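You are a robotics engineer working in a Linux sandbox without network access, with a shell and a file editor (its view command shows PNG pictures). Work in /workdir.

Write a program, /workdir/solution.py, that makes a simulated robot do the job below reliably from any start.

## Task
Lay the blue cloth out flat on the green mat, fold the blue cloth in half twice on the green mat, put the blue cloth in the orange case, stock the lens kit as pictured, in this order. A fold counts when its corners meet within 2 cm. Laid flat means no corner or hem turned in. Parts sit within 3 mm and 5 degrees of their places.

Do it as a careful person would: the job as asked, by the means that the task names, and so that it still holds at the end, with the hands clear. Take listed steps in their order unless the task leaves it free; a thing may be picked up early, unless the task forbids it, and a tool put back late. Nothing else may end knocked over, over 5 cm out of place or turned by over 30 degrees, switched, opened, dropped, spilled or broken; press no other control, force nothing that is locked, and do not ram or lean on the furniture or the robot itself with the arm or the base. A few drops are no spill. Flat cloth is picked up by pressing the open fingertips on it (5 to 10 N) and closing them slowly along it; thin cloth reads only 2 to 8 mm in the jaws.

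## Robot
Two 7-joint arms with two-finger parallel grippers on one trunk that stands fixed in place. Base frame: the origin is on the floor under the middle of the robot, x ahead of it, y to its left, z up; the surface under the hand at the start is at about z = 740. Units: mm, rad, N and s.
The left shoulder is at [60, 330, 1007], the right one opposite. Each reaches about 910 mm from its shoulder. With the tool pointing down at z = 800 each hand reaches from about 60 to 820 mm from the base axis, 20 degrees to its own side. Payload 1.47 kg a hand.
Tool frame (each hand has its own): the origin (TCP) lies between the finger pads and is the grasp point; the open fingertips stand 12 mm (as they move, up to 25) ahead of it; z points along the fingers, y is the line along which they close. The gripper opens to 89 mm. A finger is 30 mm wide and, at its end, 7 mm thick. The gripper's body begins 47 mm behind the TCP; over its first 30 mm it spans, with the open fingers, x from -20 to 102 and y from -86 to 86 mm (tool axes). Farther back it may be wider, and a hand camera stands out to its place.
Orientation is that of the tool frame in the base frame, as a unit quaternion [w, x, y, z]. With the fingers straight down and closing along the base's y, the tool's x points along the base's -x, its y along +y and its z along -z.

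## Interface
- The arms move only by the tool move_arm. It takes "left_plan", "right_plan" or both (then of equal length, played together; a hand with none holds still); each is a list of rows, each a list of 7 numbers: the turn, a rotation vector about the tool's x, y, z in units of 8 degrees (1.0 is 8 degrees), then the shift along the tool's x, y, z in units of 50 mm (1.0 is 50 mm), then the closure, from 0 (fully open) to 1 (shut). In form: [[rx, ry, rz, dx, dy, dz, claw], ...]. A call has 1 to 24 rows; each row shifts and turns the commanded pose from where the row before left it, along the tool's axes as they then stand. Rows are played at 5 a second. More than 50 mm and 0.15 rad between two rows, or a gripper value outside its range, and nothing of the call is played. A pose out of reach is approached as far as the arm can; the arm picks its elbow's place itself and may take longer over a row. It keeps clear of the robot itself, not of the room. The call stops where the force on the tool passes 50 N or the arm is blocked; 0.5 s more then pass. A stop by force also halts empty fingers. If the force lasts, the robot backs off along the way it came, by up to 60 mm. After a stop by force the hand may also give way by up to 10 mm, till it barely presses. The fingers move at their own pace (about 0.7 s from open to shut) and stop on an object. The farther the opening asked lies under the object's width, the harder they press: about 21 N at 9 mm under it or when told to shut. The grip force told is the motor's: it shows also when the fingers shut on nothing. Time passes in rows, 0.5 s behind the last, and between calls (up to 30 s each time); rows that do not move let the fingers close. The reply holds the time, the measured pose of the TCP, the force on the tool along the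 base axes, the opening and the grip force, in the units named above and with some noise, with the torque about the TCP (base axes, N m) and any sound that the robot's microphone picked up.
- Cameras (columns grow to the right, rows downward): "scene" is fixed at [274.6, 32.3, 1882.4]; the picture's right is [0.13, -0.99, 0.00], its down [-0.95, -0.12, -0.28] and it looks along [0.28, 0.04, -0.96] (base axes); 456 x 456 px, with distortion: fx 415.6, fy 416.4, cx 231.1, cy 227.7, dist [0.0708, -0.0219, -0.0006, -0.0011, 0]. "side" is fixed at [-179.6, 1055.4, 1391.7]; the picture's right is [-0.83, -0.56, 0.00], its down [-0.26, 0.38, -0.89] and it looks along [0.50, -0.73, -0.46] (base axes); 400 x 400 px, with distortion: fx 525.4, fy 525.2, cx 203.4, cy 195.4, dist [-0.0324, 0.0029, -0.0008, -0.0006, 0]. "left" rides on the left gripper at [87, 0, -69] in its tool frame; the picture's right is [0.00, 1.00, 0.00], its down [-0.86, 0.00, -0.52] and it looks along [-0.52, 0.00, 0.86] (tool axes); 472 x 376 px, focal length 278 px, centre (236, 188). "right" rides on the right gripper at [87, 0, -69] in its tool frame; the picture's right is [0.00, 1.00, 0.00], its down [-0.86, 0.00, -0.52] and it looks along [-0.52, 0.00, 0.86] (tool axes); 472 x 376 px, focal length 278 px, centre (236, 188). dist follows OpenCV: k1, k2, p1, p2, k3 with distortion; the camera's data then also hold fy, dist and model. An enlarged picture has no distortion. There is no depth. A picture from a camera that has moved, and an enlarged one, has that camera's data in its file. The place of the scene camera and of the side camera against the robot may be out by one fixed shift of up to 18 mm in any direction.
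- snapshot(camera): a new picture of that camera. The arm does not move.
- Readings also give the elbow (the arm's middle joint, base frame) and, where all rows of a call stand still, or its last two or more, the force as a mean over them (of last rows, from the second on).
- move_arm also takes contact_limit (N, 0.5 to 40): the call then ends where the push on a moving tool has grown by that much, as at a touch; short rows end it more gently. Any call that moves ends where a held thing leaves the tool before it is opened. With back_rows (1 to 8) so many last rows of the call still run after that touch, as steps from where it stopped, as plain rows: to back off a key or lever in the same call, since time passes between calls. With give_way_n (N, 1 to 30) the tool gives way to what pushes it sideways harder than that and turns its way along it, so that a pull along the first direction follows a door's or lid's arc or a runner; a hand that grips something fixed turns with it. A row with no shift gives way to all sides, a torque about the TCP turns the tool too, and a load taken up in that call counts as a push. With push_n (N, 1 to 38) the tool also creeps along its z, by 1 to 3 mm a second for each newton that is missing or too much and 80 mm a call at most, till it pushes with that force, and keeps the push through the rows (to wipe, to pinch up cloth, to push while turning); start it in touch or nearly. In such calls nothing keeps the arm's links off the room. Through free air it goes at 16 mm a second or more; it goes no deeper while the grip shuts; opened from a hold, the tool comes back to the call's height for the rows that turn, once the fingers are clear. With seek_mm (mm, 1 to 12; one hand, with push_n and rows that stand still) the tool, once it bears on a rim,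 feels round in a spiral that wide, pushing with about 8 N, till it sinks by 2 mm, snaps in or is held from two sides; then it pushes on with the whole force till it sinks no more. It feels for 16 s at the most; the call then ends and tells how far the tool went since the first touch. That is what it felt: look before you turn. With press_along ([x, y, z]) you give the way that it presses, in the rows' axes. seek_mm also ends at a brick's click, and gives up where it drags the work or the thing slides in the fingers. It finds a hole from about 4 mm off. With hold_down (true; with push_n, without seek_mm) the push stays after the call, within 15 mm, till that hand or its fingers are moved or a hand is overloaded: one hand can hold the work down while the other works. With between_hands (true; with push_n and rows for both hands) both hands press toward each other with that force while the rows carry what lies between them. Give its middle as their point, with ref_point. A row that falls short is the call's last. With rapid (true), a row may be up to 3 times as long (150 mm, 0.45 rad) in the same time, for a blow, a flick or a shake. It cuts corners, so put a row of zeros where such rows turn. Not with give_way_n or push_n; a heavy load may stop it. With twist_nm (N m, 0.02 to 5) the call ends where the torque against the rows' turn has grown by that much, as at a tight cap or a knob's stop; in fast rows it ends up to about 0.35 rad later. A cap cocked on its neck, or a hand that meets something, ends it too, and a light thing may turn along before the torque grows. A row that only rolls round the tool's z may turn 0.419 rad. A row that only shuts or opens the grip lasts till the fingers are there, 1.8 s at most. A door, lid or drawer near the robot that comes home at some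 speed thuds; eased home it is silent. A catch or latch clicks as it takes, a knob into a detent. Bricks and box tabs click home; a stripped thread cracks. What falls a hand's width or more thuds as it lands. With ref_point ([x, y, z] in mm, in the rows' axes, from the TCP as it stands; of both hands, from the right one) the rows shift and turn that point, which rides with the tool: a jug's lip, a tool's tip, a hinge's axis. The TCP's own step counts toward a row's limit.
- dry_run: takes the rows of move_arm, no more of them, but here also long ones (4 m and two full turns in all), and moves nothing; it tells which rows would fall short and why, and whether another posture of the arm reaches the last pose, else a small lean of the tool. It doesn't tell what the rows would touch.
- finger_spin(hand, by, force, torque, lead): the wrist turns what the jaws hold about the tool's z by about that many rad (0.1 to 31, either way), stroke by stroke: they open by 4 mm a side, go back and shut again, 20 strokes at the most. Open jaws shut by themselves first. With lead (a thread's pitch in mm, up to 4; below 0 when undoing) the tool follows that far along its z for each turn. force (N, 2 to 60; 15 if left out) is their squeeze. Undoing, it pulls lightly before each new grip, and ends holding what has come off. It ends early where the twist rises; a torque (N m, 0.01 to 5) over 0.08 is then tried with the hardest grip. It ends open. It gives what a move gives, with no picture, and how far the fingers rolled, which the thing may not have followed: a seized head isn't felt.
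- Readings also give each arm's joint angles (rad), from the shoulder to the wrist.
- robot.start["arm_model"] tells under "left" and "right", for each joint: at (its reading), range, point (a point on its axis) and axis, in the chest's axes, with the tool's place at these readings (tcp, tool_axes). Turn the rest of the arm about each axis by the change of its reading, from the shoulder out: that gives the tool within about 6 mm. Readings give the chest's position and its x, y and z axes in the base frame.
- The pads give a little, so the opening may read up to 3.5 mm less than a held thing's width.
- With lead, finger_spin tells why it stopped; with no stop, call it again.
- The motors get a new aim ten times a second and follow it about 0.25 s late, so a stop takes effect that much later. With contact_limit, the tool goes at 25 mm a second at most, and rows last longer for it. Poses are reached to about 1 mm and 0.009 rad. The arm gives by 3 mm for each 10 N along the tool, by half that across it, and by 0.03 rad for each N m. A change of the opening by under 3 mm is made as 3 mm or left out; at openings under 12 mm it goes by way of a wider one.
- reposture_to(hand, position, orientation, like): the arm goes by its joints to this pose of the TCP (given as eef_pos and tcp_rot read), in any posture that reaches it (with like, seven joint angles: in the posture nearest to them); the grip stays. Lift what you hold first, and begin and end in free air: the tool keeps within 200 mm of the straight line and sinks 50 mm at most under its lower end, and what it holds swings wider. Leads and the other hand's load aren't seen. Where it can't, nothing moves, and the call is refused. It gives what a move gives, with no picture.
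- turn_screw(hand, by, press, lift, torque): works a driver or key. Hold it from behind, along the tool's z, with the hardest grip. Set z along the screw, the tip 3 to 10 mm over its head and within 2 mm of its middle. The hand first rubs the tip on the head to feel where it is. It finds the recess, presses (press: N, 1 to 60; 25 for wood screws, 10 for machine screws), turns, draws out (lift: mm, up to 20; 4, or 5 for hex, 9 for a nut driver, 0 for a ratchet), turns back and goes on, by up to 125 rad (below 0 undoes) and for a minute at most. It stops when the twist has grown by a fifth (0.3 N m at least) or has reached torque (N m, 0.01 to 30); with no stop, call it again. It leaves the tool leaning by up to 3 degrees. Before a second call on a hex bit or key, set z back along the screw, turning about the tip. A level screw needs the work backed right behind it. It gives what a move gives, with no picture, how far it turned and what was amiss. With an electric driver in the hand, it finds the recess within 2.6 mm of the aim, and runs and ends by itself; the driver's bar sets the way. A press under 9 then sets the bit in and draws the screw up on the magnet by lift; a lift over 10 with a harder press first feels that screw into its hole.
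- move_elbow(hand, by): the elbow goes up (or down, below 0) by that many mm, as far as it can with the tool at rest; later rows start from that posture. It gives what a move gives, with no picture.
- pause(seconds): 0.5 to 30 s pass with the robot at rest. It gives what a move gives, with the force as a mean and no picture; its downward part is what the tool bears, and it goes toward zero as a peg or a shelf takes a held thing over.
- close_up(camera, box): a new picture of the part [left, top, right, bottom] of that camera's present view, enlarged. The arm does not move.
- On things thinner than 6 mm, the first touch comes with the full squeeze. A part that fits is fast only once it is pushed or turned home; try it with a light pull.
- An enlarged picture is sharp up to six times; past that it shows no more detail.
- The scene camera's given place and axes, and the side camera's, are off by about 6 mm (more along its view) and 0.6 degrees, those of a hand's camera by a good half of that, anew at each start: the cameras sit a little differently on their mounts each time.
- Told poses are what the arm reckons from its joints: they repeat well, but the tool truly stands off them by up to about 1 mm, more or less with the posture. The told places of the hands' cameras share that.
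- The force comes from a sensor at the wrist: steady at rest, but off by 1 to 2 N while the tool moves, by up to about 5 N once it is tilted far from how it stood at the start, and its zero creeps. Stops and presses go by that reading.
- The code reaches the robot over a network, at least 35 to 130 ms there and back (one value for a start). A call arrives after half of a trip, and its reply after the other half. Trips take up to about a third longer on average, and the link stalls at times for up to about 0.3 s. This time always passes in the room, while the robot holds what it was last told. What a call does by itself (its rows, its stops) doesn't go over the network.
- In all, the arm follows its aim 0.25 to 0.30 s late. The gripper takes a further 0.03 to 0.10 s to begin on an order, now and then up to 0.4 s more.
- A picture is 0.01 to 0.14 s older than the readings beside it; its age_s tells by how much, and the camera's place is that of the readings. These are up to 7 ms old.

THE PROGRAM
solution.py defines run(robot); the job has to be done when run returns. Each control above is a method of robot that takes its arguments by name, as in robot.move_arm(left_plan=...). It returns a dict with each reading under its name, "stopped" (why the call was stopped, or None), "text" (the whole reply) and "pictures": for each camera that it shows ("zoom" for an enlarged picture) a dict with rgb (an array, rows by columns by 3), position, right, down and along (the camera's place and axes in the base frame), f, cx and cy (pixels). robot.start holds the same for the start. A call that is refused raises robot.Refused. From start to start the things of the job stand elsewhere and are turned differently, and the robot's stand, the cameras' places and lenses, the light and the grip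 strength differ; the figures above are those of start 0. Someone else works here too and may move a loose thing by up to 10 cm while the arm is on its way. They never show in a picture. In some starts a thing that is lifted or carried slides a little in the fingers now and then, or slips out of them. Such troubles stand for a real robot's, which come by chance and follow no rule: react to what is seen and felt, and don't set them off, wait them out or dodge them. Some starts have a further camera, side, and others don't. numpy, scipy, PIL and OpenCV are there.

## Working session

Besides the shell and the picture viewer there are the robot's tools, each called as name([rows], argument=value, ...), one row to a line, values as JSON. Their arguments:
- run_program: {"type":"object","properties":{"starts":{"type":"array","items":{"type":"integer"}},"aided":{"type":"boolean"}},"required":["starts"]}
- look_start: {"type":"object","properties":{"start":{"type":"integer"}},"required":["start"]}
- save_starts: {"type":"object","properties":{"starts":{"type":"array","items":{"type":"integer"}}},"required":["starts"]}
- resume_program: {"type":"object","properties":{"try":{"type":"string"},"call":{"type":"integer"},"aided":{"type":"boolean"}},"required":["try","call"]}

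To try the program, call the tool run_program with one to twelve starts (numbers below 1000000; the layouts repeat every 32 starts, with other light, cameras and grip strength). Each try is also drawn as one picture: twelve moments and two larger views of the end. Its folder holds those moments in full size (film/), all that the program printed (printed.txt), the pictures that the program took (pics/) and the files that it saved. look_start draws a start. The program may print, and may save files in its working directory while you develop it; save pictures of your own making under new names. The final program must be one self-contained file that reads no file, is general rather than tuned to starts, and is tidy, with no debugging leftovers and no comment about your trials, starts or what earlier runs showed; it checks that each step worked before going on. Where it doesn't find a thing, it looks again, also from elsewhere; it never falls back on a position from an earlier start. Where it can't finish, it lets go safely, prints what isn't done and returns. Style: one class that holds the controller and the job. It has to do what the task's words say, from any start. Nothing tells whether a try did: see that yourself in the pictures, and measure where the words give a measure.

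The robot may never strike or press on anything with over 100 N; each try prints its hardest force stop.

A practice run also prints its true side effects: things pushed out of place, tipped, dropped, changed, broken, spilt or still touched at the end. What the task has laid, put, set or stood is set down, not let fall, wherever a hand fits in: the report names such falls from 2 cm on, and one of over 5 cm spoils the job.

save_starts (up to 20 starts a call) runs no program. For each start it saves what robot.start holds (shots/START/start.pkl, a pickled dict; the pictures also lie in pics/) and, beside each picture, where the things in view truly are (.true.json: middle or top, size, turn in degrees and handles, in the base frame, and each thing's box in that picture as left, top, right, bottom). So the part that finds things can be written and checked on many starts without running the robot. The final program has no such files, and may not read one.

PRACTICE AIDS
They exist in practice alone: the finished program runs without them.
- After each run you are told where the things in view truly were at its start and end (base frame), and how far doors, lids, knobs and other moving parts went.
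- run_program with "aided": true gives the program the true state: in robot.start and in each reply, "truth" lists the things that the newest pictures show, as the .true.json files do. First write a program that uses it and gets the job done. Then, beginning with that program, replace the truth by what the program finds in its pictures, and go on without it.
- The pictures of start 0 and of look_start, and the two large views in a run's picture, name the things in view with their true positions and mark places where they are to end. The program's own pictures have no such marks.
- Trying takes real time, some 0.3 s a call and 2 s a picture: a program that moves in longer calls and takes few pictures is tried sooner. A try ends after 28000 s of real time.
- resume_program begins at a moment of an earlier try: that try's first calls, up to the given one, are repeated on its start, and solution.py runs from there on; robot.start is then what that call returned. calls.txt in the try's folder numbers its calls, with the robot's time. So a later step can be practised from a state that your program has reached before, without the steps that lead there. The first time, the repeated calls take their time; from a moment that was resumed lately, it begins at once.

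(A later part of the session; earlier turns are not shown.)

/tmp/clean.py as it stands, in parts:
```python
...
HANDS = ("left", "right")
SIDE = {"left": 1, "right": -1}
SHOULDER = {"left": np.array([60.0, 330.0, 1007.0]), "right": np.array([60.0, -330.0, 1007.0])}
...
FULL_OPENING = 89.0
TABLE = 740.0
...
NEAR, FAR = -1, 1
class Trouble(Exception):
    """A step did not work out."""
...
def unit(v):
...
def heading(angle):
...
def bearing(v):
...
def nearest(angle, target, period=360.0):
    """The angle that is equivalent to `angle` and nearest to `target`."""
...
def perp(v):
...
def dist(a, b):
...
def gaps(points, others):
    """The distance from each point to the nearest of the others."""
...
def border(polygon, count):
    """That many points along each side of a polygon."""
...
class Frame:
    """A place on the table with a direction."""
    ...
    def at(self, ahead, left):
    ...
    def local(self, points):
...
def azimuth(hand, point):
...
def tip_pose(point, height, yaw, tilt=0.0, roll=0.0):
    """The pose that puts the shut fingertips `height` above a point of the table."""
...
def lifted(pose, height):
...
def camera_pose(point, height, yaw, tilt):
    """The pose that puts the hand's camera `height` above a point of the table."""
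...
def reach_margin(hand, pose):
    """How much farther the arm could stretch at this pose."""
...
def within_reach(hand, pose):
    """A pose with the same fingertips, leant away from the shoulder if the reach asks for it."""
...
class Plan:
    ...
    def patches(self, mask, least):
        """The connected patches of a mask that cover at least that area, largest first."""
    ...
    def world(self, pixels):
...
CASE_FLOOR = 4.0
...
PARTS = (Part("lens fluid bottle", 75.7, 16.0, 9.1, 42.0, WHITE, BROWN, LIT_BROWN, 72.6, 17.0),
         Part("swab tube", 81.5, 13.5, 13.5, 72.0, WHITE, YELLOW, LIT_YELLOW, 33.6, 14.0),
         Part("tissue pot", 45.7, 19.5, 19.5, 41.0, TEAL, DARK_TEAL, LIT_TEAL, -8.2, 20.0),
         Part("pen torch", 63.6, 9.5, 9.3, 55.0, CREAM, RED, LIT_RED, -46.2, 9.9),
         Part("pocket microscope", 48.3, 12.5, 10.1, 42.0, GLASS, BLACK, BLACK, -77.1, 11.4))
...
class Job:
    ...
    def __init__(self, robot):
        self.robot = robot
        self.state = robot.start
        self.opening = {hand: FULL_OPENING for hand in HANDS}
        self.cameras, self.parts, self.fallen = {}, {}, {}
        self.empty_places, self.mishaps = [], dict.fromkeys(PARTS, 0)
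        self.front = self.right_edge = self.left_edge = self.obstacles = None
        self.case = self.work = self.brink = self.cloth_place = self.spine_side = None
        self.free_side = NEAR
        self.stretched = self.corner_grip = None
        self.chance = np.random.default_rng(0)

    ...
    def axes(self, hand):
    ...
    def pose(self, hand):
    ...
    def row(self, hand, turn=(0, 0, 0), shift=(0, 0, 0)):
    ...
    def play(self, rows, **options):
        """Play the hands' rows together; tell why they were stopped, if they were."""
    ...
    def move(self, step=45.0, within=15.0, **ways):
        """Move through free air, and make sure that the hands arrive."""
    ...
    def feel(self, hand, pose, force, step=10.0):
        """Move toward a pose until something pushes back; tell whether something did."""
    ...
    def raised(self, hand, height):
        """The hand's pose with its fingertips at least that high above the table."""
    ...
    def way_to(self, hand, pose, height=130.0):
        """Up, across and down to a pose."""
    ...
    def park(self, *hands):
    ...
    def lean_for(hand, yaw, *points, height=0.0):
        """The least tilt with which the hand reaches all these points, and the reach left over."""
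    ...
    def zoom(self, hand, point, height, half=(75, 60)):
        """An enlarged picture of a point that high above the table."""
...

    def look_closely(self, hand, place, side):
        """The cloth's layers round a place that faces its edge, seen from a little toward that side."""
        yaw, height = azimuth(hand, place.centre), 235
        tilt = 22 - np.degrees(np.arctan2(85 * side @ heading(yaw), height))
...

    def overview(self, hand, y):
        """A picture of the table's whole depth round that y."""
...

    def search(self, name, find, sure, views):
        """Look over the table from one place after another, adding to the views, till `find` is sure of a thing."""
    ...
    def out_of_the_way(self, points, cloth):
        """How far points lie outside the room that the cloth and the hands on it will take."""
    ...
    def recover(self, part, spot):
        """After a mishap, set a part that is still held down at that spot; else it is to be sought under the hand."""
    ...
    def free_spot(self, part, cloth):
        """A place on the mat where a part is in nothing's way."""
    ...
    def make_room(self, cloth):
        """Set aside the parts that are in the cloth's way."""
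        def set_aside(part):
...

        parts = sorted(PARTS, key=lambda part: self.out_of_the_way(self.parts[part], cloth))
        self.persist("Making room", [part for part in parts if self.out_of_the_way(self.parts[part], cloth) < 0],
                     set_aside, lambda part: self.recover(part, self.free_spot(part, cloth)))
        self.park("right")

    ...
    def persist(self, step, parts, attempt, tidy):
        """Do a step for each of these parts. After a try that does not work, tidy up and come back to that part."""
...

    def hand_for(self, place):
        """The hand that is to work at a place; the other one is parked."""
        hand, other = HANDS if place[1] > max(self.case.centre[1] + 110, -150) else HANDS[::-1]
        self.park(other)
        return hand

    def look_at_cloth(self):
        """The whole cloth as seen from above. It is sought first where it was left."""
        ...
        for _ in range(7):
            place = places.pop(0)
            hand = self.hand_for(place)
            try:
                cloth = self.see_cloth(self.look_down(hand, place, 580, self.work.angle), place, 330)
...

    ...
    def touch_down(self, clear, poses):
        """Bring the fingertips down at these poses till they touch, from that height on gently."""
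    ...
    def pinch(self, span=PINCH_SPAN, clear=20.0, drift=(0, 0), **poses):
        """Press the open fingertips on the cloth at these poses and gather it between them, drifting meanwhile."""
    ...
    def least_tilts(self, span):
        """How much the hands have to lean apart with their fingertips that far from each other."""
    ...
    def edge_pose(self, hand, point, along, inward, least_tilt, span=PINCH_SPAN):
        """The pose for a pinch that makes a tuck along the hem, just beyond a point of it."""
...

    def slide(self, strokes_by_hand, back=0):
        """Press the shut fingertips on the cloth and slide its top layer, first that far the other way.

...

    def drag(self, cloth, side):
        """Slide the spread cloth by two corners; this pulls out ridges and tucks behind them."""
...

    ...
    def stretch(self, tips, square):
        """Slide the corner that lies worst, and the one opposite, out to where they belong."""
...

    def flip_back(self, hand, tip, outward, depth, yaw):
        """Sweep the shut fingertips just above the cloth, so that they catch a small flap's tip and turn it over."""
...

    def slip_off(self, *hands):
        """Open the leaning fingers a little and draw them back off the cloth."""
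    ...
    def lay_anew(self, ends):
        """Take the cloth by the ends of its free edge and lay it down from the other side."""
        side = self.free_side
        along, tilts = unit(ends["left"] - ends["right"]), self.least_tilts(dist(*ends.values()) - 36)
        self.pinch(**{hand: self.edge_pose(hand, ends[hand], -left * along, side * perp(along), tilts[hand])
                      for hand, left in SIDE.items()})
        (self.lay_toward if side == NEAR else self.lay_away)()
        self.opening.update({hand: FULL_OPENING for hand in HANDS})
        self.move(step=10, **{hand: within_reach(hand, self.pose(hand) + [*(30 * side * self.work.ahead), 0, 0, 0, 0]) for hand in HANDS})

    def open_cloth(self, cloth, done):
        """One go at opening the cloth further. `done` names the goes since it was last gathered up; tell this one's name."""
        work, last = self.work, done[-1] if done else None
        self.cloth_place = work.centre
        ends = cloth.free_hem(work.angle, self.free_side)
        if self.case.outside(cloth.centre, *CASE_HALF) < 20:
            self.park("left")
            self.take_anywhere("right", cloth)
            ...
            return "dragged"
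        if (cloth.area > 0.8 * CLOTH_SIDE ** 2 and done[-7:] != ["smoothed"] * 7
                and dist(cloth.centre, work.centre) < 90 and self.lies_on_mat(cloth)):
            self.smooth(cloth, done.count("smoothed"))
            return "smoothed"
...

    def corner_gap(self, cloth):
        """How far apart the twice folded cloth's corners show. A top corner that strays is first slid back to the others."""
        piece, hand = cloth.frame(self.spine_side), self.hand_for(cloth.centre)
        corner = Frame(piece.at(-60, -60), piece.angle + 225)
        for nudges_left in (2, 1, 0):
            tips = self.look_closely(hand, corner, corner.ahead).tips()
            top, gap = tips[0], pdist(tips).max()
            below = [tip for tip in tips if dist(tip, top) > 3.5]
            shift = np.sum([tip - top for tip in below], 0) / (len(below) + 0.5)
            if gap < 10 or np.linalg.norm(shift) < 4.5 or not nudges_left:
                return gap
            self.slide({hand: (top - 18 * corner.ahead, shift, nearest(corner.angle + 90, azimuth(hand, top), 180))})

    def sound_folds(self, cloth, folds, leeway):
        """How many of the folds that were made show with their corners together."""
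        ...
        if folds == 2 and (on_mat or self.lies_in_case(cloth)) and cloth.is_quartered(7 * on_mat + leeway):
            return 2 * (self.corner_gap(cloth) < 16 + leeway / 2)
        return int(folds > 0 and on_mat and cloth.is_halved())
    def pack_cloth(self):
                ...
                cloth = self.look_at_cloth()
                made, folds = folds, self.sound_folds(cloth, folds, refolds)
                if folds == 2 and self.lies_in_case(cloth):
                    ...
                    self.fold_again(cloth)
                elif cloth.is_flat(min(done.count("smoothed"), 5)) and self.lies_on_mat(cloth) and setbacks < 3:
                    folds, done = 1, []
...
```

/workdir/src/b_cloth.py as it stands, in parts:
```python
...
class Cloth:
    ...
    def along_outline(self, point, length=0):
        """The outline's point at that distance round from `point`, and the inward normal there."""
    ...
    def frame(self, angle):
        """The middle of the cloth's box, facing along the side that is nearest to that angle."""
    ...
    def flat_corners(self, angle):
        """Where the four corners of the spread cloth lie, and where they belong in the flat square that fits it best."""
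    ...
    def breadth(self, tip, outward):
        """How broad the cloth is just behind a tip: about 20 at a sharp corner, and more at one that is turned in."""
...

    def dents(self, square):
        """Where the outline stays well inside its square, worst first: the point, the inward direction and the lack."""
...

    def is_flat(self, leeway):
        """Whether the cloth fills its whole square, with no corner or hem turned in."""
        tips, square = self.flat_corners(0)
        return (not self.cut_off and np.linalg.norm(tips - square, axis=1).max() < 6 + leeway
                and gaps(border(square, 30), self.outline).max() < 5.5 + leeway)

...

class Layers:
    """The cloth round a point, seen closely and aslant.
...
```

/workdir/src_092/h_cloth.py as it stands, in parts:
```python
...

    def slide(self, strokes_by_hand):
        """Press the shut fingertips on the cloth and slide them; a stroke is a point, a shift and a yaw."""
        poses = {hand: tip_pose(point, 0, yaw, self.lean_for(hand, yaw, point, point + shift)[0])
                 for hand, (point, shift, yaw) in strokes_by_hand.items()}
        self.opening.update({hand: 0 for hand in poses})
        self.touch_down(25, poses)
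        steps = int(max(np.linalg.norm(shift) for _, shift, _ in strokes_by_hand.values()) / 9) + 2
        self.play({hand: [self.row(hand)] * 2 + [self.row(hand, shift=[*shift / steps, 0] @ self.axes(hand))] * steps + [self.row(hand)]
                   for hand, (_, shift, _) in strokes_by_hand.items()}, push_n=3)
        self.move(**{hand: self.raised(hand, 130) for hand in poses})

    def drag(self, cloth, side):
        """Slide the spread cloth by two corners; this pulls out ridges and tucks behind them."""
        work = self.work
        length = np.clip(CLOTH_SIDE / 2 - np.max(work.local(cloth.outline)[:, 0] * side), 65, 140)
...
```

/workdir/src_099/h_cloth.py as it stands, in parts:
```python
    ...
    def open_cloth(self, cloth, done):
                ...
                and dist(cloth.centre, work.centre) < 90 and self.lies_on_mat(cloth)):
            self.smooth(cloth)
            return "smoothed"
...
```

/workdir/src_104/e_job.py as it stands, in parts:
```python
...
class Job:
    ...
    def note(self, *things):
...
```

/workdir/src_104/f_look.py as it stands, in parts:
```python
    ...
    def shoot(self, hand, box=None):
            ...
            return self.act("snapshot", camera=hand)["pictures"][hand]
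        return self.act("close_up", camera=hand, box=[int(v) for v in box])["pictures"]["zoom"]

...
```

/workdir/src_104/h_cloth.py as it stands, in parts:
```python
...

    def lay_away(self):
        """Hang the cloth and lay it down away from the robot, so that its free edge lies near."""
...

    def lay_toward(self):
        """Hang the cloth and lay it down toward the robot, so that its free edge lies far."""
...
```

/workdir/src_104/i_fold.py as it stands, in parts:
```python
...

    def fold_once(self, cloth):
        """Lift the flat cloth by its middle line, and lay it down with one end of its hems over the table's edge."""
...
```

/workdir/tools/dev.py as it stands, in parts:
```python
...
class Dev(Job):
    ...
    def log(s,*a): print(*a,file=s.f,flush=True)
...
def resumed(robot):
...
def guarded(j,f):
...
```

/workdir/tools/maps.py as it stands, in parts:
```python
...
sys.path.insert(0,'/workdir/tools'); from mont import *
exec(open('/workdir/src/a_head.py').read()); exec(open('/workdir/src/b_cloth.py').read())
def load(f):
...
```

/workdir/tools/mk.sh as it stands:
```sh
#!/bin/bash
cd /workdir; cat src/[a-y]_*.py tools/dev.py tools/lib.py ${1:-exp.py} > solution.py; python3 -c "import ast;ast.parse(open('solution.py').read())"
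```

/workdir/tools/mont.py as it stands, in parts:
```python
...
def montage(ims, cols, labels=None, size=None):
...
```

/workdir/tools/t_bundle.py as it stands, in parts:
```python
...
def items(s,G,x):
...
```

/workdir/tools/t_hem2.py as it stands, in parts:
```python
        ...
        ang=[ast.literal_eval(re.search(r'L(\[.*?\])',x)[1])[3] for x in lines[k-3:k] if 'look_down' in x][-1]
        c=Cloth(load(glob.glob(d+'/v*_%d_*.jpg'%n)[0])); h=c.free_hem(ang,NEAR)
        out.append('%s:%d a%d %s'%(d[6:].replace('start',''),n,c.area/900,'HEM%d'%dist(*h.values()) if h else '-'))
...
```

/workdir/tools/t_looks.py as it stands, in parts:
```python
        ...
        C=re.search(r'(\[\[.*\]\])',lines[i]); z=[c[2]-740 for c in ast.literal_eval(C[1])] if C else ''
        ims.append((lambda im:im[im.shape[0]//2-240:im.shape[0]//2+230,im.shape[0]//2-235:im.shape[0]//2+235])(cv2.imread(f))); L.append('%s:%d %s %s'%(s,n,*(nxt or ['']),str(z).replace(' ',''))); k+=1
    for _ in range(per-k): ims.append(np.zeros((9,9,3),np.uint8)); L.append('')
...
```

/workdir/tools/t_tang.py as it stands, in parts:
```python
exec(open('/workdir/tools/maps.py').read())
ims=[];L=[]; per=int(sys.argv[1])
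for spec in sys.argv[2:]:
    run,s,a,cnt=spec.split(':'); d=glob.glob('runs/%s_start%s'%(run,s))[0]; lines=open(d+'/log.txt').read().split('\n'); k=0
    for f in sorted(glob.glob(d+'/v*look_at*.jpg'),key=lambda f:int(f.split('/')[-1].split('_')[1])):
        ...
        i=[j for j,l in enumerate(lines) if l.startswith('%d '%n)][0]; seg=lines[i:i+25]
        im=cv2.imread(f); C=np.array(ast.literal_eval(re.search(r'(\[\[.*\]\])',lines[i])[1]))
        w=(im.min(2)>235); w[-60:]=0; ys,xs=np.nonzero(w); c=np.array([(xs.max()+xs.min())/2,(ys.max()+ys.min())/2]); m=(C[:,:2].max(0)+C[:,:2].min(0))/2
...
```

View /workdir/view/a.png

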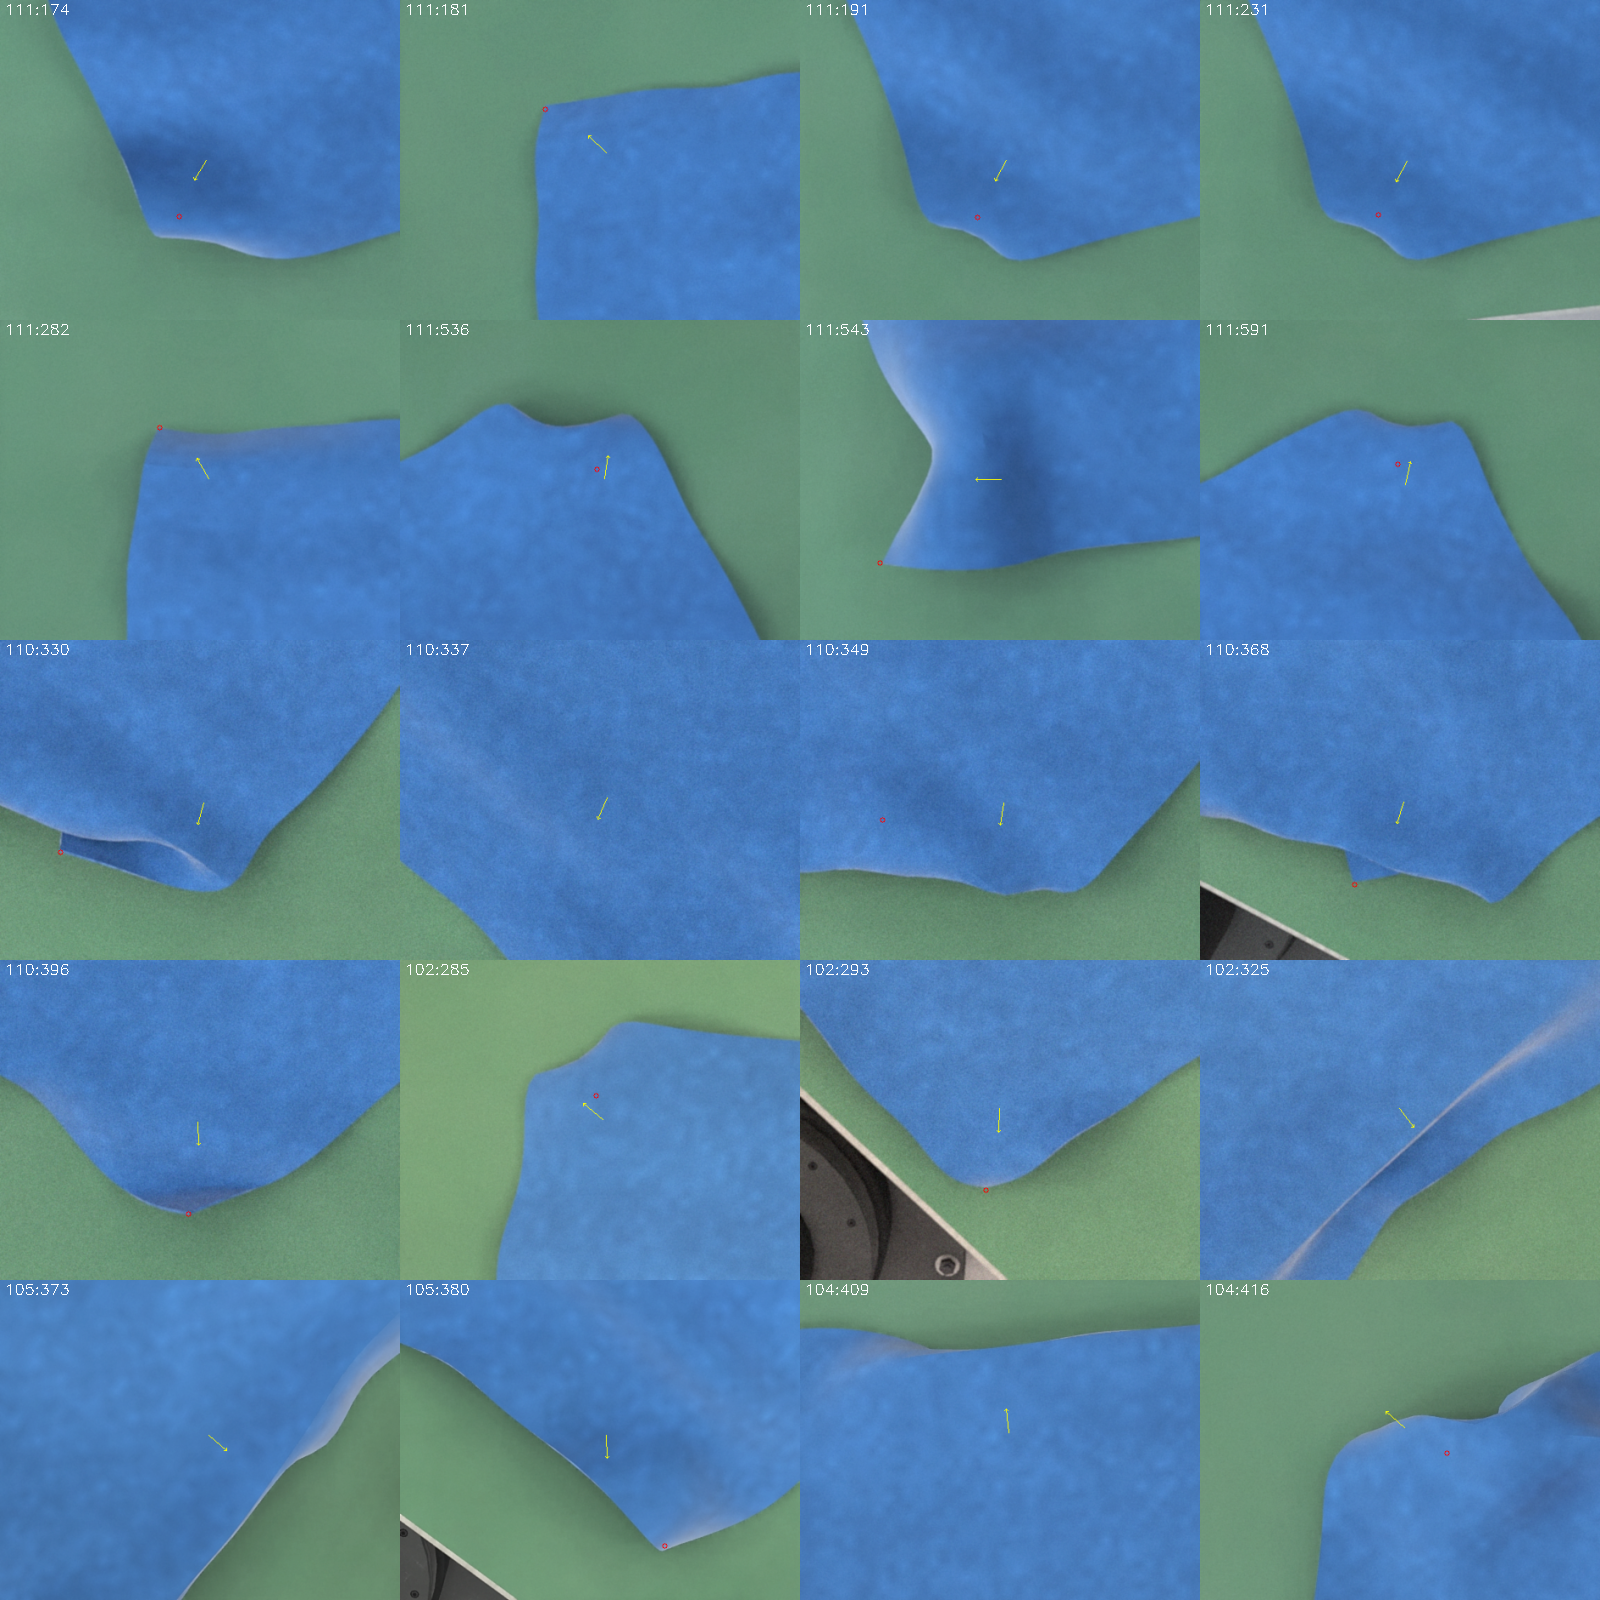

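```bash
cd /workdir && cat > tools/t_tg.py <<'EOF'
exec(open('/workdir/tools/maps.py').read())
ims=[];L=[]
for d in sorted(glob.glob('runs/104_start*')):
    lines=open(d+'/log.txt').read().split('\n'); s=d[-3:]
    for i,l in enumerate(lines):
        if l=='## drag':
            prev=[x for x in lines[:i] if x.startswith('## ') and x.split()[1] in('lay_toward','lay_away','drag','stretch','note','widen')][-1]
            if 'lay' not in prev: continue
            a=[x for x in lines[:i] if ' close_up ' in x][-1]; b=[x for x in lines[i:] if ' close_up ' in x][0]
            nxt=[x.split()[1:3] for x in lines[i+1:] if x.startswith('## ') and x.split()[1] in('stretch','note','fold_once','drag')][0]
            if 'unroll' not in nxt: continue
            for x in (a,b):
                n=int(x.split()[0]); f=glob.glob(d+'/v*_%d_*.jpg'%n)[0]; z=[c[2]-740 for c in ast.literal_eval(re.search(r'(\[\[.*\]\])',x)[1])]
                ims.append((lambda im:im[im.shape[0]//2-210:im.shape[0]//2+210,im.shape[0]//2-210:im.shape[0]//2+210])(cv2.imread(f))); L.append('%s:%d %s'%(s,n,str(z).replace(' ','')))
cv2.imwrite('view/a.png',montage(ims[:24],6,L,(326,326)))
EOF
python3 tools/t_tg.py
```

```text
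(no output)
```

View /workdir/view/a.png

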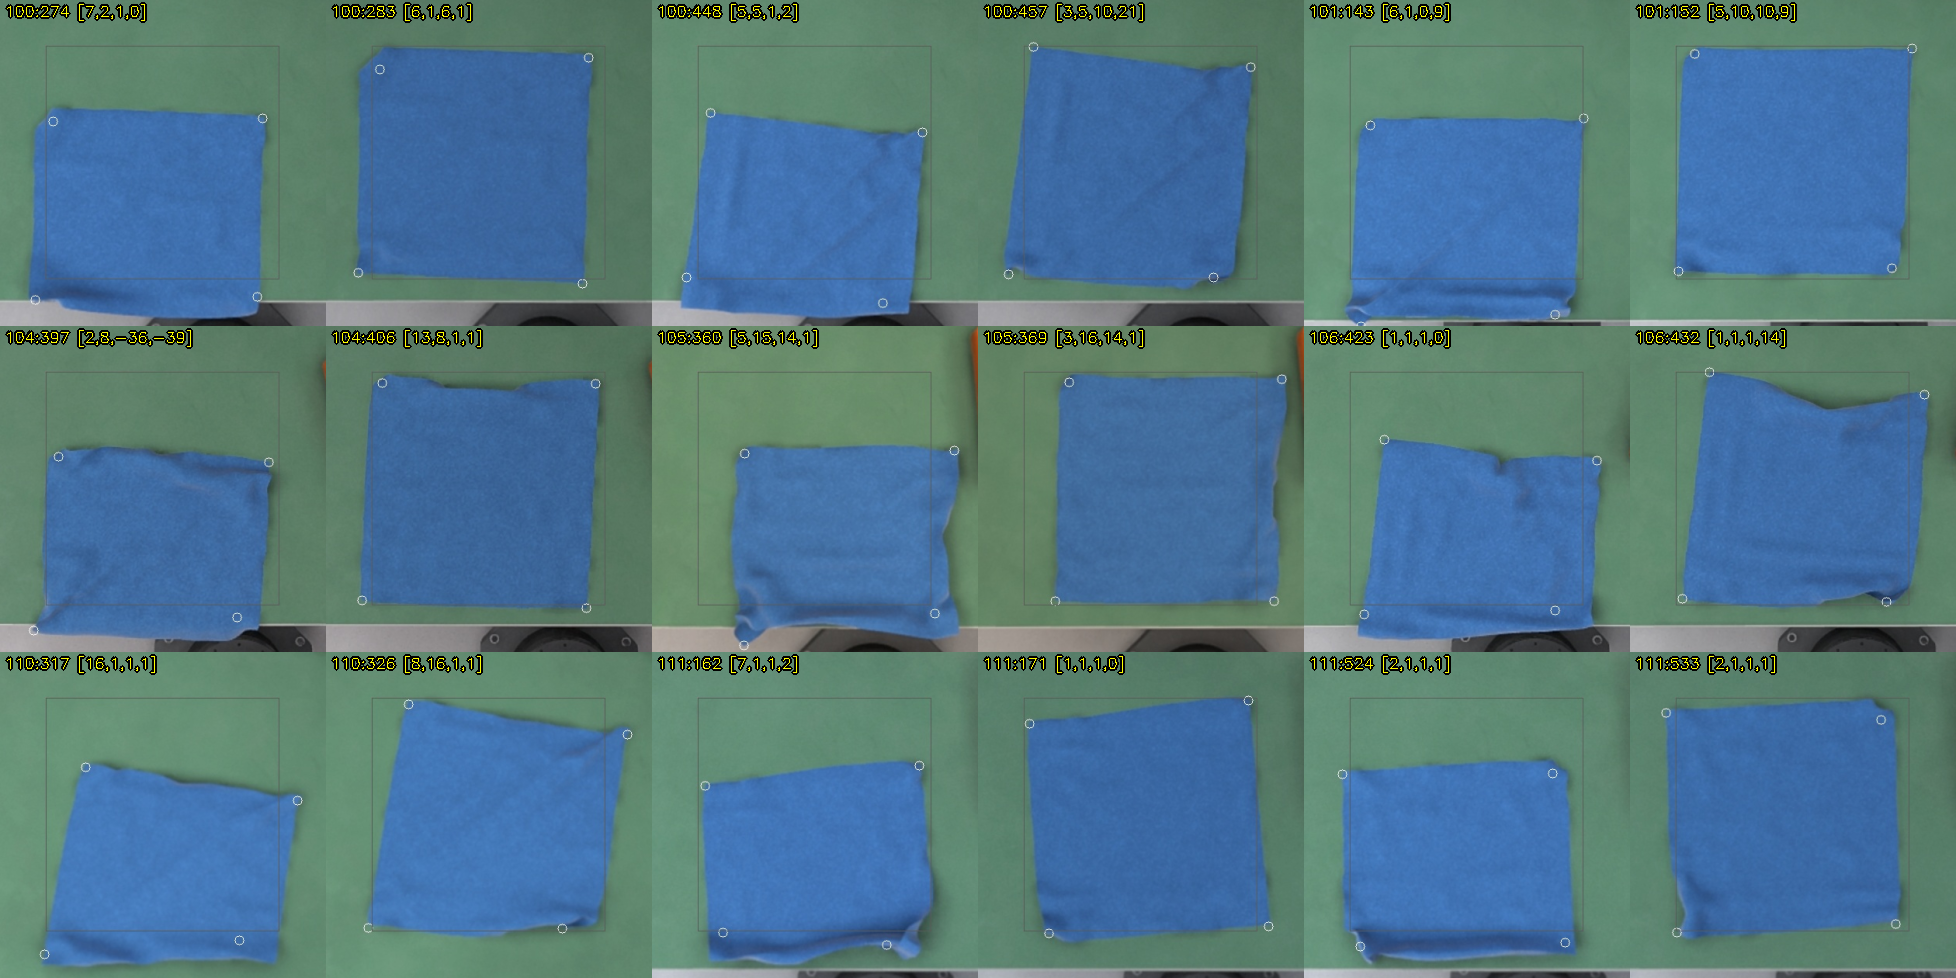

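```bash
cd /workdir && python3 - <<'EOF'
import sys,re,glob,ast,numpy as np
sys.path.insert(0,'.'); import solution as S
R=[]
for f in glob.glob('runs/104_start*/log.txt'):
    L=open(f).read().split('\n')
    for i,l in enumerate(L):
        m=re.search(r'move<look_closely<(\w+) ([LR])(\[.*?\]) .* q(\[.*?\])(.*)',l)
        if m:
            p=ast.literal_eval(m[3]); h='left' if m[2]=='L' else 'right'
            P=S.tip_pose(p[:2],p[2],*p[3:]); R.append((round(S.reach_margin(h,P)),f[14:17],m[1],m[2],p,m[4],'TELL' in L[i+1],m[5][:90]))
R.sort(reverse=True)
last=None
for r in R[:40]:
    if last!=(r[1],r[4][:2]): print(r)
    last=(r[1],r[4][:2])
print([r for r in R if r[2]=='corner_gap' and not r[6]])
EOF
```

```text
(548, '109', 'corner_gap', 'L', [322, 273, 166, -19, 36, 0], '[0.9, -2.0, -0.9, -1.2, 0.6]', True, '  left hand out of reach, approached as far as the arm can: row 10 (row 10: joint 2, 4 at ')
(547, '111', 'corner_gap', 'L', [370, 290, 100, -18, 37, 0], '[0.6, -0.9, -1.1, -1.5, 0.6]', False, ' ')
(547, '111', 'corner_gap', 'L', [367, 295, 100, -17, 36, 0], '[0.6, -1.1, -1.2, -1.5, 0.6]', False, ' ')
(546, '101', 'corner_gap', 'L', [318, 282, 167, -17, 35, 0], '[0.9, -2.0, -0.9, -1.2, 0.6]', True, '  left hand out of reach, approached as far as the arm can: row 10 (row 10: joint 2, 4 at ')
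(545, '109', 'corner_gap', 'L', [321, 276, 166, -18, 35, 0], '[0.9, -2.0, -0.9, -1.2, 0.6]', True, '  left hand out of reach, approached as far as the arm can: row 10 (row 10: joint 2, 4 at ')
(545, '109', 'corner_gap', 'L', [321, 275, 166, -18, 35, 0], '[0.9, -2.0, -0.9, -1.2, 0.6]', True, '  left hand out of reach, approached as far as the arm can: row 10 (row 10: joint 2, 4 at ')
(545, '101', 'corner_gap', 'L', [319, 283, 168, -17, 35, 0], '[0.9, -2.0, -0.9, -1.2, 0.6]', True, '  left hand out of reach, approached as far as the arm can: row 10 (row 10: joint 2, 4 at ')
(545, '101', 'corner_gap', 'L', [319, 282, 167, -17, 35, 0], '[0.9, -2.0, -0.9, -1.2, 0.6]', True, '  left hand out of reach, approached as far as the arm can: row 10 (row 10: joint 2, 4 at ')
(545, '101', 'corner_gap', 'L', [319, 281, 167, -17, 35, 0], '[0.9, -2.0, -0.9, -1.2, 0.6]', True, '  left hand out of reach, approached as far as the arm can: row 10 (row 10: joint 2, 4 at ')
(545, '101', 'corner_gap', 'L', [318, 283, 168, -17, 35, 0], '[0.9, -2.0, -0.9, -1.2, 0.5]', True, '  left hand out of reach, approached as far as the arm can: row 10 (row 10: joint 2, 4 at ')
(544, '109', 'corner_gap', 'L', [321, 276, 166, -19, 35, 0], '[0.9, -2.0, -0.9, -1.2, 0.6]', True, '  left hand out of reach, approached as far as the arm can: row 10 (row 10: joint 2, 4 at ')
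(544, '109', 'corner_gap', 'L', [321, 274, 167, -18, 35, 0], '[0.9, -2.0, -0.9, -1.2, 0.6]', True, '  left hand out of reach, approached as far as the arm can: row 10 (row 10: joint 2, 4 at ')
(544, '109', 'corner_gap', 'L', [320, 275, 167, -18, 35, 0], '[0.9, -2.0, -0.9, -1.2, 0.6]', True, '  left hand out of reach, approached as far as the arm can: row 10 (row 10: joint 2, 4 at ')
(544, '101', 'corner_gap', 'L', [320, 284, 168, -17, 35, 0], '[0.9, -2.0, -0.9, -1.2, 0.6]', True, '  left hand out of reach, approached as far as the arm can: row 10 (row 10: joint 2, 4 at ')
(543, '109', 'corner_gap', 'L', [321, 275, 167, -19, 35, 0], '[0.9, -2.0, -0.9, -1.2, 0.6]', True, '  left hand out of reach, approached as far as the arm can: row 10 (row 10: joint 2, 4 at ')
(542, '108', 'corner_gap', 'L', [372, 304, 103, -16, 36, 0], '[0.6, -1.0, -1.1, -1.5, 0.5]', False, ' ')
(539, '104', 'corner_gap', 'L', [360, 370, 102, -6, 33, 0], '[0.4, -1.1, -1.2, -1.4, 0.4]', False, ' ')
(528, '111', 'corner_gap', 'L', [369, 296, 137, -17, 35, 0], '[0.4, -1.1, -0.8, -0.9, 0.3]', True, '  left hand out of reach, approached as far as the arm can: row 10 (row 10: the arm would ')
(503, '105', 'corner_gap', 'L', [412, 298, 100, -16, 36, 0], '[0.4, -0.5, -0.3, 0.3, -0.5]', False, ' ')
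(501, '105', 'corner_gap', 'L', [414, 297, 101, -16, 36, 0], '[0.4, -0.5, -0.3, 0.4, -0.5]', False, ' ')
(499, '105', 'corner_gap', 'L', [416, 298, 101, -15, 36, 0], '[0.4, -0.5, -0.3, 0.5, -0.6]', False, ' ')
(495, '105', 'corner_gap', 'L', [417, 299, 101, -15, 35, 0], '[0.4, -0.5, -0.3, 0.4, -0.6]', False, ' ')
(494, '105', 'corner_gap', 'L', [417, 301, 102, -16, 35, 0], '[0.4, -0.5, -0.3, 0.3, -0.5]', False, ' ')
(469, '111', 'unroll', 'L', [360, 215, 111, -6, 22, 0], '[2.9, 0.8, -2.3, 0.8, -0.2]', False, ' ')
(450, '103', 'corner_gap', 'L', [463, 306, 102, -13, 35, 0], '[0.6, -0.3, -0.5, 0.6, -0.7]', False, ' ')
(449, '103', 'corner_gap', 'L', [464, 304, 100, -13, 35, 0], '[0.7, -0.3, -0.6, 0.3, -0.5]', False, ' ')
(398, '111', 'unroll', 'L', [375, 271, 128, 0, 8, 0], '[-0.7, -0.8, 0.9, 0.7, -0.4]', False, ' ')
(387, '104', 'unroll', 'L', [545, 254, 99, -8, 42, 0], '[-0.3, 0.1, 0.5, 0.2, -0.1]', False, ' ')
(386, '111', 'unroll', 'L', [380, 273, 130, 0, 6, 0], '[-0.8, -0.7, 0.9, 0.7, -0.4]', False, ' ')
(384, '111', 'unroll', 'L', [387, 271, 129, -1, 7, 0], '[-0.3, -0.5, 0.5, 0.3, -0.1]', False, ' ')
(374, '106', 'unroll', 'L', [549, 280, 100, 0, 38, 0], '[-1.1, 0.1, 1.1, -1.9, 1.7]', False, ' ')
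(373, '111', 'unroll', 'L', [385, 247, 133, -7, 5, -1], '[-0.2, -0.4, 0.4, 0.2, -0.0]', False, ' ')
[(547, '111', 'corner_gap', 'L', [370, 290, 100, -18, 37, 0], '[0.6, -0.9, -1.1, -1.5, 0.6]', False, ' '), (547, '111', 'corner_gap', 'L', [367, 295, 100, -17, 36, 0], '[0.6, -1.1, -1.2, -1.5, 0.6]', False, ' '), (542, '108', 'corner_gap', 'L', [372, 304, 103, -16, 36, 0], '[0.6, -1.0, -1.1, -1.5, 0.5]', False, ' '), (542, '108', 'corner_gap', 'L', [372, 304, 101, -16, 36, 0], '[0.6, -1.0, -1.2, -1.5, 0.6]', False, ' '), (539, '104', 'corner_gap', 'L', [360, 370, 102, -6, 33, 0], '[0.4, -1.1, -1.2, -1.4, 0.4]', False, ' '), (503, '105', 'corner_gap', 'L', [412, 298, 100, -16, 36, 0], '[0.4, -0.5, -0.3, 0.3, -0.5]', False, ' '), (501, '105', 'corner_gap', 'L', [414, 297, 101, -16, 36, 0], '[0.4, -0.5, -0.3, 0.4, -0.5]', False, ' '), (499, '105', 'corner_gap', 'L', [416, 298, 101, -15, 36, 0], '[0.4, -0.5, -0.3, 0.5, -0.6]', False, ' '), (495, '105', 'corner_gap', 'L', [417, 299, 101, -15, 35, 0], '[0.4, -0.5, -0.3, 0.4, -0.6]', False, ' '), (494, '105', 'corner_gap', 'L', [417, 301, 102, -16, 35, 0], '[0.4, -0.5, -0.3, 0.3, -0.5]', False, ' '), (450, '103', 'corner_gap', 'L', [463, 306, 102, -13, 35, 0], '[0.6, -0.3, -0.5, 0.6, -0.7]', False, ' '), (449, '103', 'corner_gap', 'L', [464, 304, 100, -13, 35, 0], '[0.7, -0.3, -0.6, 0.3, -0.5]', False, ' '), (365, '104', 'corner_gap', 'R', [435, -40, 104, 28, 31, 0], '[-0.5, -0.1, 1.2, -0.1, 0.3]', False, ' '), (337, '103', 'corner_gap', 'R', [568, -223, 101, 5, 35, 0], '[-0.1, 0.1, 0.2, -1.2, 1.2]', False, ' '), (318, '111', 'corner_gap', 'R', [502, -60, 104, 23, 30, 0], '[-1.1, -1.0, 1.6, 1.5, -0.8]', False, ' '), (317, '111', 'corner_gap', 'R', [502, -58, 105, 23, 30, 0], '[-1.1, -1.0, 1.6, 1.6, -0.8]', False, ' '), (269, '105',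 'corner_gap', 'R', [539, -32, 105, 24, 29, 0], '[-0.0, 0.3, 0.5, -0.8, 0.8]', False, ' '), (267, '105', 'corner_gap', 'R', [540, -30, 106, 24, 29, 0], '[0.0, 0.3, 0.5, -0.7, 0.7]', False, ' ')]
```

```bash
cd /workdir && python3 - <<'EOF'
import re
def sub(p,a,b,n=1):
    t=open(p).read(); assert t.count(a)>=1,(p,a); open(p,'w').write(t.replace(a,b))
def between(p,a,b,new):
    t=open(p).read(); i=t.index(a); j=t.index(b,i) if b else len(t); open(p,'w').write(t[:i]+new+t[j:])
H='src/h_cloth.py'; B='src/b_cloth.py'; I='src/i_fold.py'; F='src/f_look.py'; G='src/g_parts.py'; E='src/e_job.py'
between(H,'    def hand_for(','    def look_at_cloth','')
sub(H,'''            hand = self.hand_for(place)
''','''            hand, other = HANDS if place[1] > max(self.case.centre[1] + 110, -150) else HANDS[::-1]
            self.park(other)
''')
between(H,'    def slide(self','    def drag(','''    def slide(self, strokes_by_hand):
        """Press the shut fingertips on the cloth and slide its top layer. A stroke is a point, a shift and a yaw."""
        points, shifts, _ = zip(*strokes_by_hand.values())
        tilts = self.least_tilts(dist(*points) if len(points) > 1 else np.inf)
        poses = {hand: tip_pose(point, 0, yaw, max(self.lean_for(hand, yaw, point, point + shift)[0], tilts[hand], key=abs))
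                 for hand, (point, shift, yaw) in strokes_by_hand.items()}
        self.opening.update({hand: 0 for hand in poses})
        self.touch_down(25, poses)
        steps = int(np.linalg.norm(shifts, axis=1).max() / 9) + 2
        self.play({hand: [self.row(hand)] * 2 + [self.row(hand, shift=[*shift / steps, 0] @ self.axes(hand))] * steps + [self.row(hand)]
                   for hand, shift in zip(poses, shifts)}, push_n=3)
        self.move(**{hand: self.raised(hand, 130) for hand in poses})

''')
between(H,'    def flip_back(','    def slip_off(','''    def turn_out(self, hand, edge, inward, lack, yaw):
        """Lift the spread cloth near its edge till what is turned in there hangs free, and lay that out again."""
        span, length = 40.0, np.clip(2 * lack + 8, 30, 75)
        point = edge + (max(length - lack, 20) + span / 2) * inward
        tilt = self.lean_for(hand, yaw, point, point - length * inward)[0]
        self.pinch(span, 25, **{hand: tip_pose(point, 0, yaw, tilt)})
        arc = [(-0.6 * length, length + 22), (-0.45 * length, length - 3), (0.1 * length, 0.6 * length), (0.4 * length, 10)]
        self.move(step=10, **{hand: [tip_pose(point + run * inward, height, yaw, tilt) for run, height in arc]})
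        self.feel(hand, lifted(self.pose(hand), -24), 2.5)
        rows = []
        for opening in np.linspace(0, span, 9):
            self.opening[hand] = opening
            rows.append(self.row(hand, shift=[*-span / 18 * inward, 0] @ self.axes(hand)))
        self.play({hand: rows + [self.row(hand)] * 2}, push_n=5)
        self.move(**{hand: self.raised(hand, 130)})

    def smooth(self, cloth):
        """Pull the cloth out where it lacks most. Where a corner is blunt or a pull did not help, it is turned in there."""
        tips, square = cloth.flat_corners(self.work.angle)
        tip, corner = max(zip(tips, square), key=lambda pair: dist(*pair))
        place, lack = cloth.dent(square)
        at_corner = dist(tip, corner) > max(0.6 * lack, 5)
        if at_corner:
            place = corner
        edge, inward = cloth.along_outline(place)
        lack, (last_place, last_lack, was_lifted) = dist(edge, place), self.last_dent
        if dist(place, last_place) < 70:
            lift = not was_lifted and lack > 0.6 * last_lack
        else:
            lift = at_corner and lack > 7 and cloth.breadth(tip, unit(corner - square.mean(0))) > 33
        self.last_dent = place, lack, lift
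        self.note("lift" if lift else "y" if at_corner else "hem", lack)
        if at_corner and not lift:
            return self.stretch(tips, square)
        hand, other = sorted(HANDS, key=lambda hand: dist(SHOULDER[hand], edge))
        yaw = nearest(bearing(inward) + 90, azimuth(hand, edge), 180)
        self.park(other)
        if lift:
            self.turn_out(hand, edge, inward, lack, yaw)
        else:
            self.slide({hand: (edge + 10 * inward, -(lack + 2) * inward, yaw)})

''')
sub(H,'done[-7:] != ["smoothed"] * 7','done[-9:] != ["smoothed"] * 9')
sub(H,'self.smooth(cloth, done.count("smoothed"))','self.smooth(cloth)')
sub(H,'''        self.cloth_place = work.centre
        ends = cloth.free_hem''','''        self.cloth_place = work.centre
        if last != "smoothed":
            self.last_dent = np.zeros(2), 0.0, False
        ends = cloth.free_hem''')
sub(H,'''        side = self.free_side
        along, tilts = unit(ends["left"] - ends["right"]), self.least_tilts(dist(*ends.values()) - 36)
        self.pinch(**{hand: self.edge_pose(hand, ends[hand], -left * along, side * perp(along), tilts[hand])
                      for hand, left in SIDE.items()})
''','''        side = self.free_side
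        along, tilts = unit(ends["left"] - ends["right"]), self.least_tilts(dist(*ends.values()) - 36)
        try:
            poses = {hand: self.edge_pose(hand, ends[hand], -left * along, side * perp(along), tilts[hand]) for hand, left in SIDE.items()}
        except Trouble:
            self.free_side = -side
            raise
        self.pinch(**poses)
''')
sub(E,'self.stretched = self.corner_grip = None','self.last_dent = self.corner_grip = None')
between(B,'    def dents(','    def is_flat','''    def dent(self, square):
        """The point of its square's border that the outline stays farthest from, and how far that is."""
        rim = border(square, 30)
        lacks = gaps(rim, self.outline)
        return rim[np.argmax(lacks)], lacks.max()

''')
sub(B,'''        return (not self.cut_off and np.linalg.norm(tips - square, axis=1).max() < 6 + leeway
                and gaps(border(square, 30), self.outline).max() < 5.5 + leeway)''','''        return not self.cut_off and np.linalg.norm(tips - square, axis=1).max() < 6 + leeway and self.dent(square)[1] < 5.5 + leeway''')
between(B,'class Layers:',None,'''def layer_tips(view, corner):
    """The corners that show where the folded cloth is open, seen closely and aslant: the top layer's, then the outline's.

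    The edge of a layer shows as a thin line. Such lines fence in the smooth face of the top layer.
    """
    plan = view.plan(corner.centre, 55, TABLE + CASE_FLOOR, 0.2)
    r, g, b = np.moveaxis(cv2.GaussianBlur(plan.rgb.astype(np.float32), (0, 0), 1.5) + 2, -1, 0)
    blue = next(iter(plan.patches(((b - g) / (b + g) > 0.05) & ((b - r) / (b + r) > 0.1) & plan.seen, 600)), None)
    if blue is None:
        raise Trouble("the cloth does not lie where it did")
    light = np.log(plan.rgb[..., 1:].sum(-1) + 8.0)
    x, y, xx, yy, xy = (gaussian_filter(light, 1.3, order) for order in ((0, 1), (1, 0), (0, 2), (2, 0), (1, 1)))
    lines = gaussian_filter(np.hypot(np.abs(xx + yy) / 2 + np.hypot((xx - yy) / 2, xy), 0.4 * np.hypot(x, y)), 1.5)
    smooth = cv2.distanceTransform((blue & (lines < 2.1 * np.median(lines[blue]))).astype(np.uint8), cv2.DIST_L2, 5) * plan.step > 1.5
    face = max(map(plan.points, plan.patches(smooth, 20) or [blue]), key=lambda points: (corner.local(points)[:, 0] < 0).sum())
    outline = plan.world(max(cv2.findContours(blue.astype(np.uint8), cv2.RETR_EXTERNAL, cv2.CHAIN_APPROX_NONE)[0], key=len)[:, 0])
    reach = gaussian_filter1d(outline @ corner.ahead, 2, mode="wrap")
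    tips = (reach == maximum_filter1d(reach, 25, mode="wrap")) & (reach > reach.max() - 18)
    return np.vstack([face[np.argmax(face @ corner.ahead)] + 3 * corner.ahead, outline[tips]])
''')
between(F,'    def look_closely(','    def overview','')
between(I,'    def corner_gap(','    def sound_folds','''    def corner_gap(self, cloth):
        """How far apart the twice folded cloth's corners show, seen from a little beyond them."""
        piece = cloth.frame(self.spine_side)
        corner = Frame(piece.at(-60, -60), piece.angle + 225)
        eye, height, yaw = corner.at(85, 0), 235, azimuth("right", corner.centre)
        tilt = 22 + np.degrees(np.arctan2((corner.centre - eye) @ heading(yaw), height))
        self.park("left")
        self.opening["right"] = FULL_OPENING
        self.move(within=100, right=self.way_to("right", within_reach("right", camera_pose(eye, height, yaw, tilt))))
        gap = pdist(layer_tips(self.zoom("right", corner.centre, CASE_FLOOR, (56, 45)), corner)).max()
        print(f"The folded cloth's corners show {gap:.0f} mm apart.")
        return gap

''')
sub(I,'self.corner_gap(cloth) < 16 + leeway / 2','self.corner_gap(cloth) < 16.5 + leeway / 2')
sub(I,'self.sound_folds(cloth, folds, refolds)','self.sound_folds(cloth, folds * (setbacks < 4), refolds)')
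sub(I,'cloth.is_flat(min(done.count("smoothed"), 5))','cloth.is_flat(min(done.count("smoothed") / 2, 3))')
sub(G,'''        parts = sorted(PARTS, key=lambda part: self.out_of_the_way(self.parts[part], cloth))
        self.persist("Making room", [part for part in parts if self.out_of_the_way(self.parts[part], cloth) < 0],
                     set_aside, lambda part: self.recover(part, self.free_spot(part, cloth)))
''','''        def tidy(part):
            self.recover(part, self.free_spot(part, cloth))
            neighbour = min((other for other in PARTS if other != part), key=lambda other: dist(self.parts[other], self.parts[part]))
            if self.mishaps[part] % 2 == 0 and dist(self.parts[neighbour], self.parts[part]) < 75 and neighbour not in queue[:1]:
                queue.insert(0, neighbour)

        parts = sorted(PARTS, key=lambda part: self.out_of_the_way(self.parts[part], cloth))
        queue = [part for part in parts if self.out_of_the_way(self.parts[part], cloth) < 0]
        self.persist("Making room", queue, set_aside, tidy)
''')
sub(G,'"""Set aside the parts that are in the cloth\'s way."""','"""Set aside the parts that are in the cloth\'s way, and a neighbour that keeps the fingers from one of them."""')
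EOF
cat > tools/exp_lift.py <<'EOF'
def tuck(j,cloth,index):
    tips,square=cloth.flat_corners(j.work.angle); inward=unit(square.mean(0)-square[index]); p=tips[index]+52*inward
    hand,other=sorted(HANDS,key=lambda h:dist(SHOULDER[h],p)); j.park(other); yaw=nearest(bearing(inward)+90,azimuth(hand,p),180); t=j.lean_for(hand,yaw,p,p-30*inward)[0]
    j.pinch(40,25,**{hand:tip_pose(p,0,yaw,t)})
    j.move(step=10,**{hand:[tip_pose(p+r*inward,h,yaw,t) for r,h in ((15,45),(10,28),(-15,14),(-30,8))]})
    j.feel(hand,lifted(j.pose(hand),-24),2.5); rows=[]
    for o in np.linspace(0,40,9): j.opening[hand]=o; rows.append(j.row(hand))
    j.play({hand:rows+[j.row(hand)]*2},push_n=5); j.move(**{hand:j.raised(hand,130)}); j.story.append('TUCK')
def run(robot):
    j=resumed(robot); j.wall=420; j.t0=_time.time()
    def f():
        j.cloth_place=j.work.centre; j.free_side=FAR
        for index in (1,3,2):
            j.last_dent=np.zeros(2),0.0,False
            for k in range(6):
                cloth=j.look_at_cloth()
                if cloth.is_flat(k/2): j.story.append('FLAT'); break
                j.smooth(cloth)
            tuck(j,cloth,index)
    guarded(j,f)
EOF
tools/mk.sh tools/exp_lift.py; python3 tools/clean.py /tmp/clean.py; python3 tools/undefined.py /tmp/clean.py; sed -n '/^16[6-9] /,/^172 /p' runs/104_start111/log.txt | cut -c1-170; grep -n '^ *17[01]' runs/104_start111/calls.txt | head
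```

```text
166 t374 slide<drag<open_cloth L[661, 296, 1, 90, -8, 0] F[-2, 0, 4] w0.0 q[0.0, 0.7, 0.0, 0.2, 1.5] R[687, 55, 1, 90, 22, 0] F[-2, 0, 4] w0.0 q[0.3, 1.1, 0.3, 0.1, -1.2]
167 t376 move<slide<drag L[661, 296, 129, 90, -8, 0] F[0, 0, 0] w0.0 q[0.0, 0.5, 0.0, 0.1, 1.5] R[686, 55, 127, 90, 22, 0] F[0, 0, 1] w0.0 q[0.3, 0.9, 0.3, 0.1, -1.1] 
168 t380 move<park<hand_for R[382, -330, 297, 20, 0, 0] F[0, 0, 0] w88.8 q[-0.0, -0.5, 0.0, 0.0, -0.4] 
169 t384 move<look_down<look_at_cloth L[496, 173, 459, 0, 19, 0] F[0, -1, 1] w88.8 q[0.2, -0.2, 0.2, -0.1, 0.4] 
171 close_up [[416, 8, 741], [707, 34, 741], [677, 316, 741], [407, 291, 740]] 0.97 756.0
## LOOK open 0.97 gaps [271, 283, 283, 292, 395, 403] sides [296.0, 298.0] gap 18 area 0.95 top 16.0
172 t388 move<look_closely<unroll L[401, 235, 133, -8, 5, 0] F[0, 0, 1] w88.8 q[0.2, -0.3, 0.1, 0.0, 0.1] 
170:170 385.4 s pause
171:171 385.5 s close_up
```

```bash
cd /workdir && sed -i 's/        j.cloth_place=j.work.centre; j.free_side=FAR/        j.calibrate("left"); j.calibrate("right"); j.cloth_place=j.work.centre; j.free_side=FAR/' tools/exp_lift.py && tools/mk.sh tools/exp_lift.py
```

```text
(no output)
```

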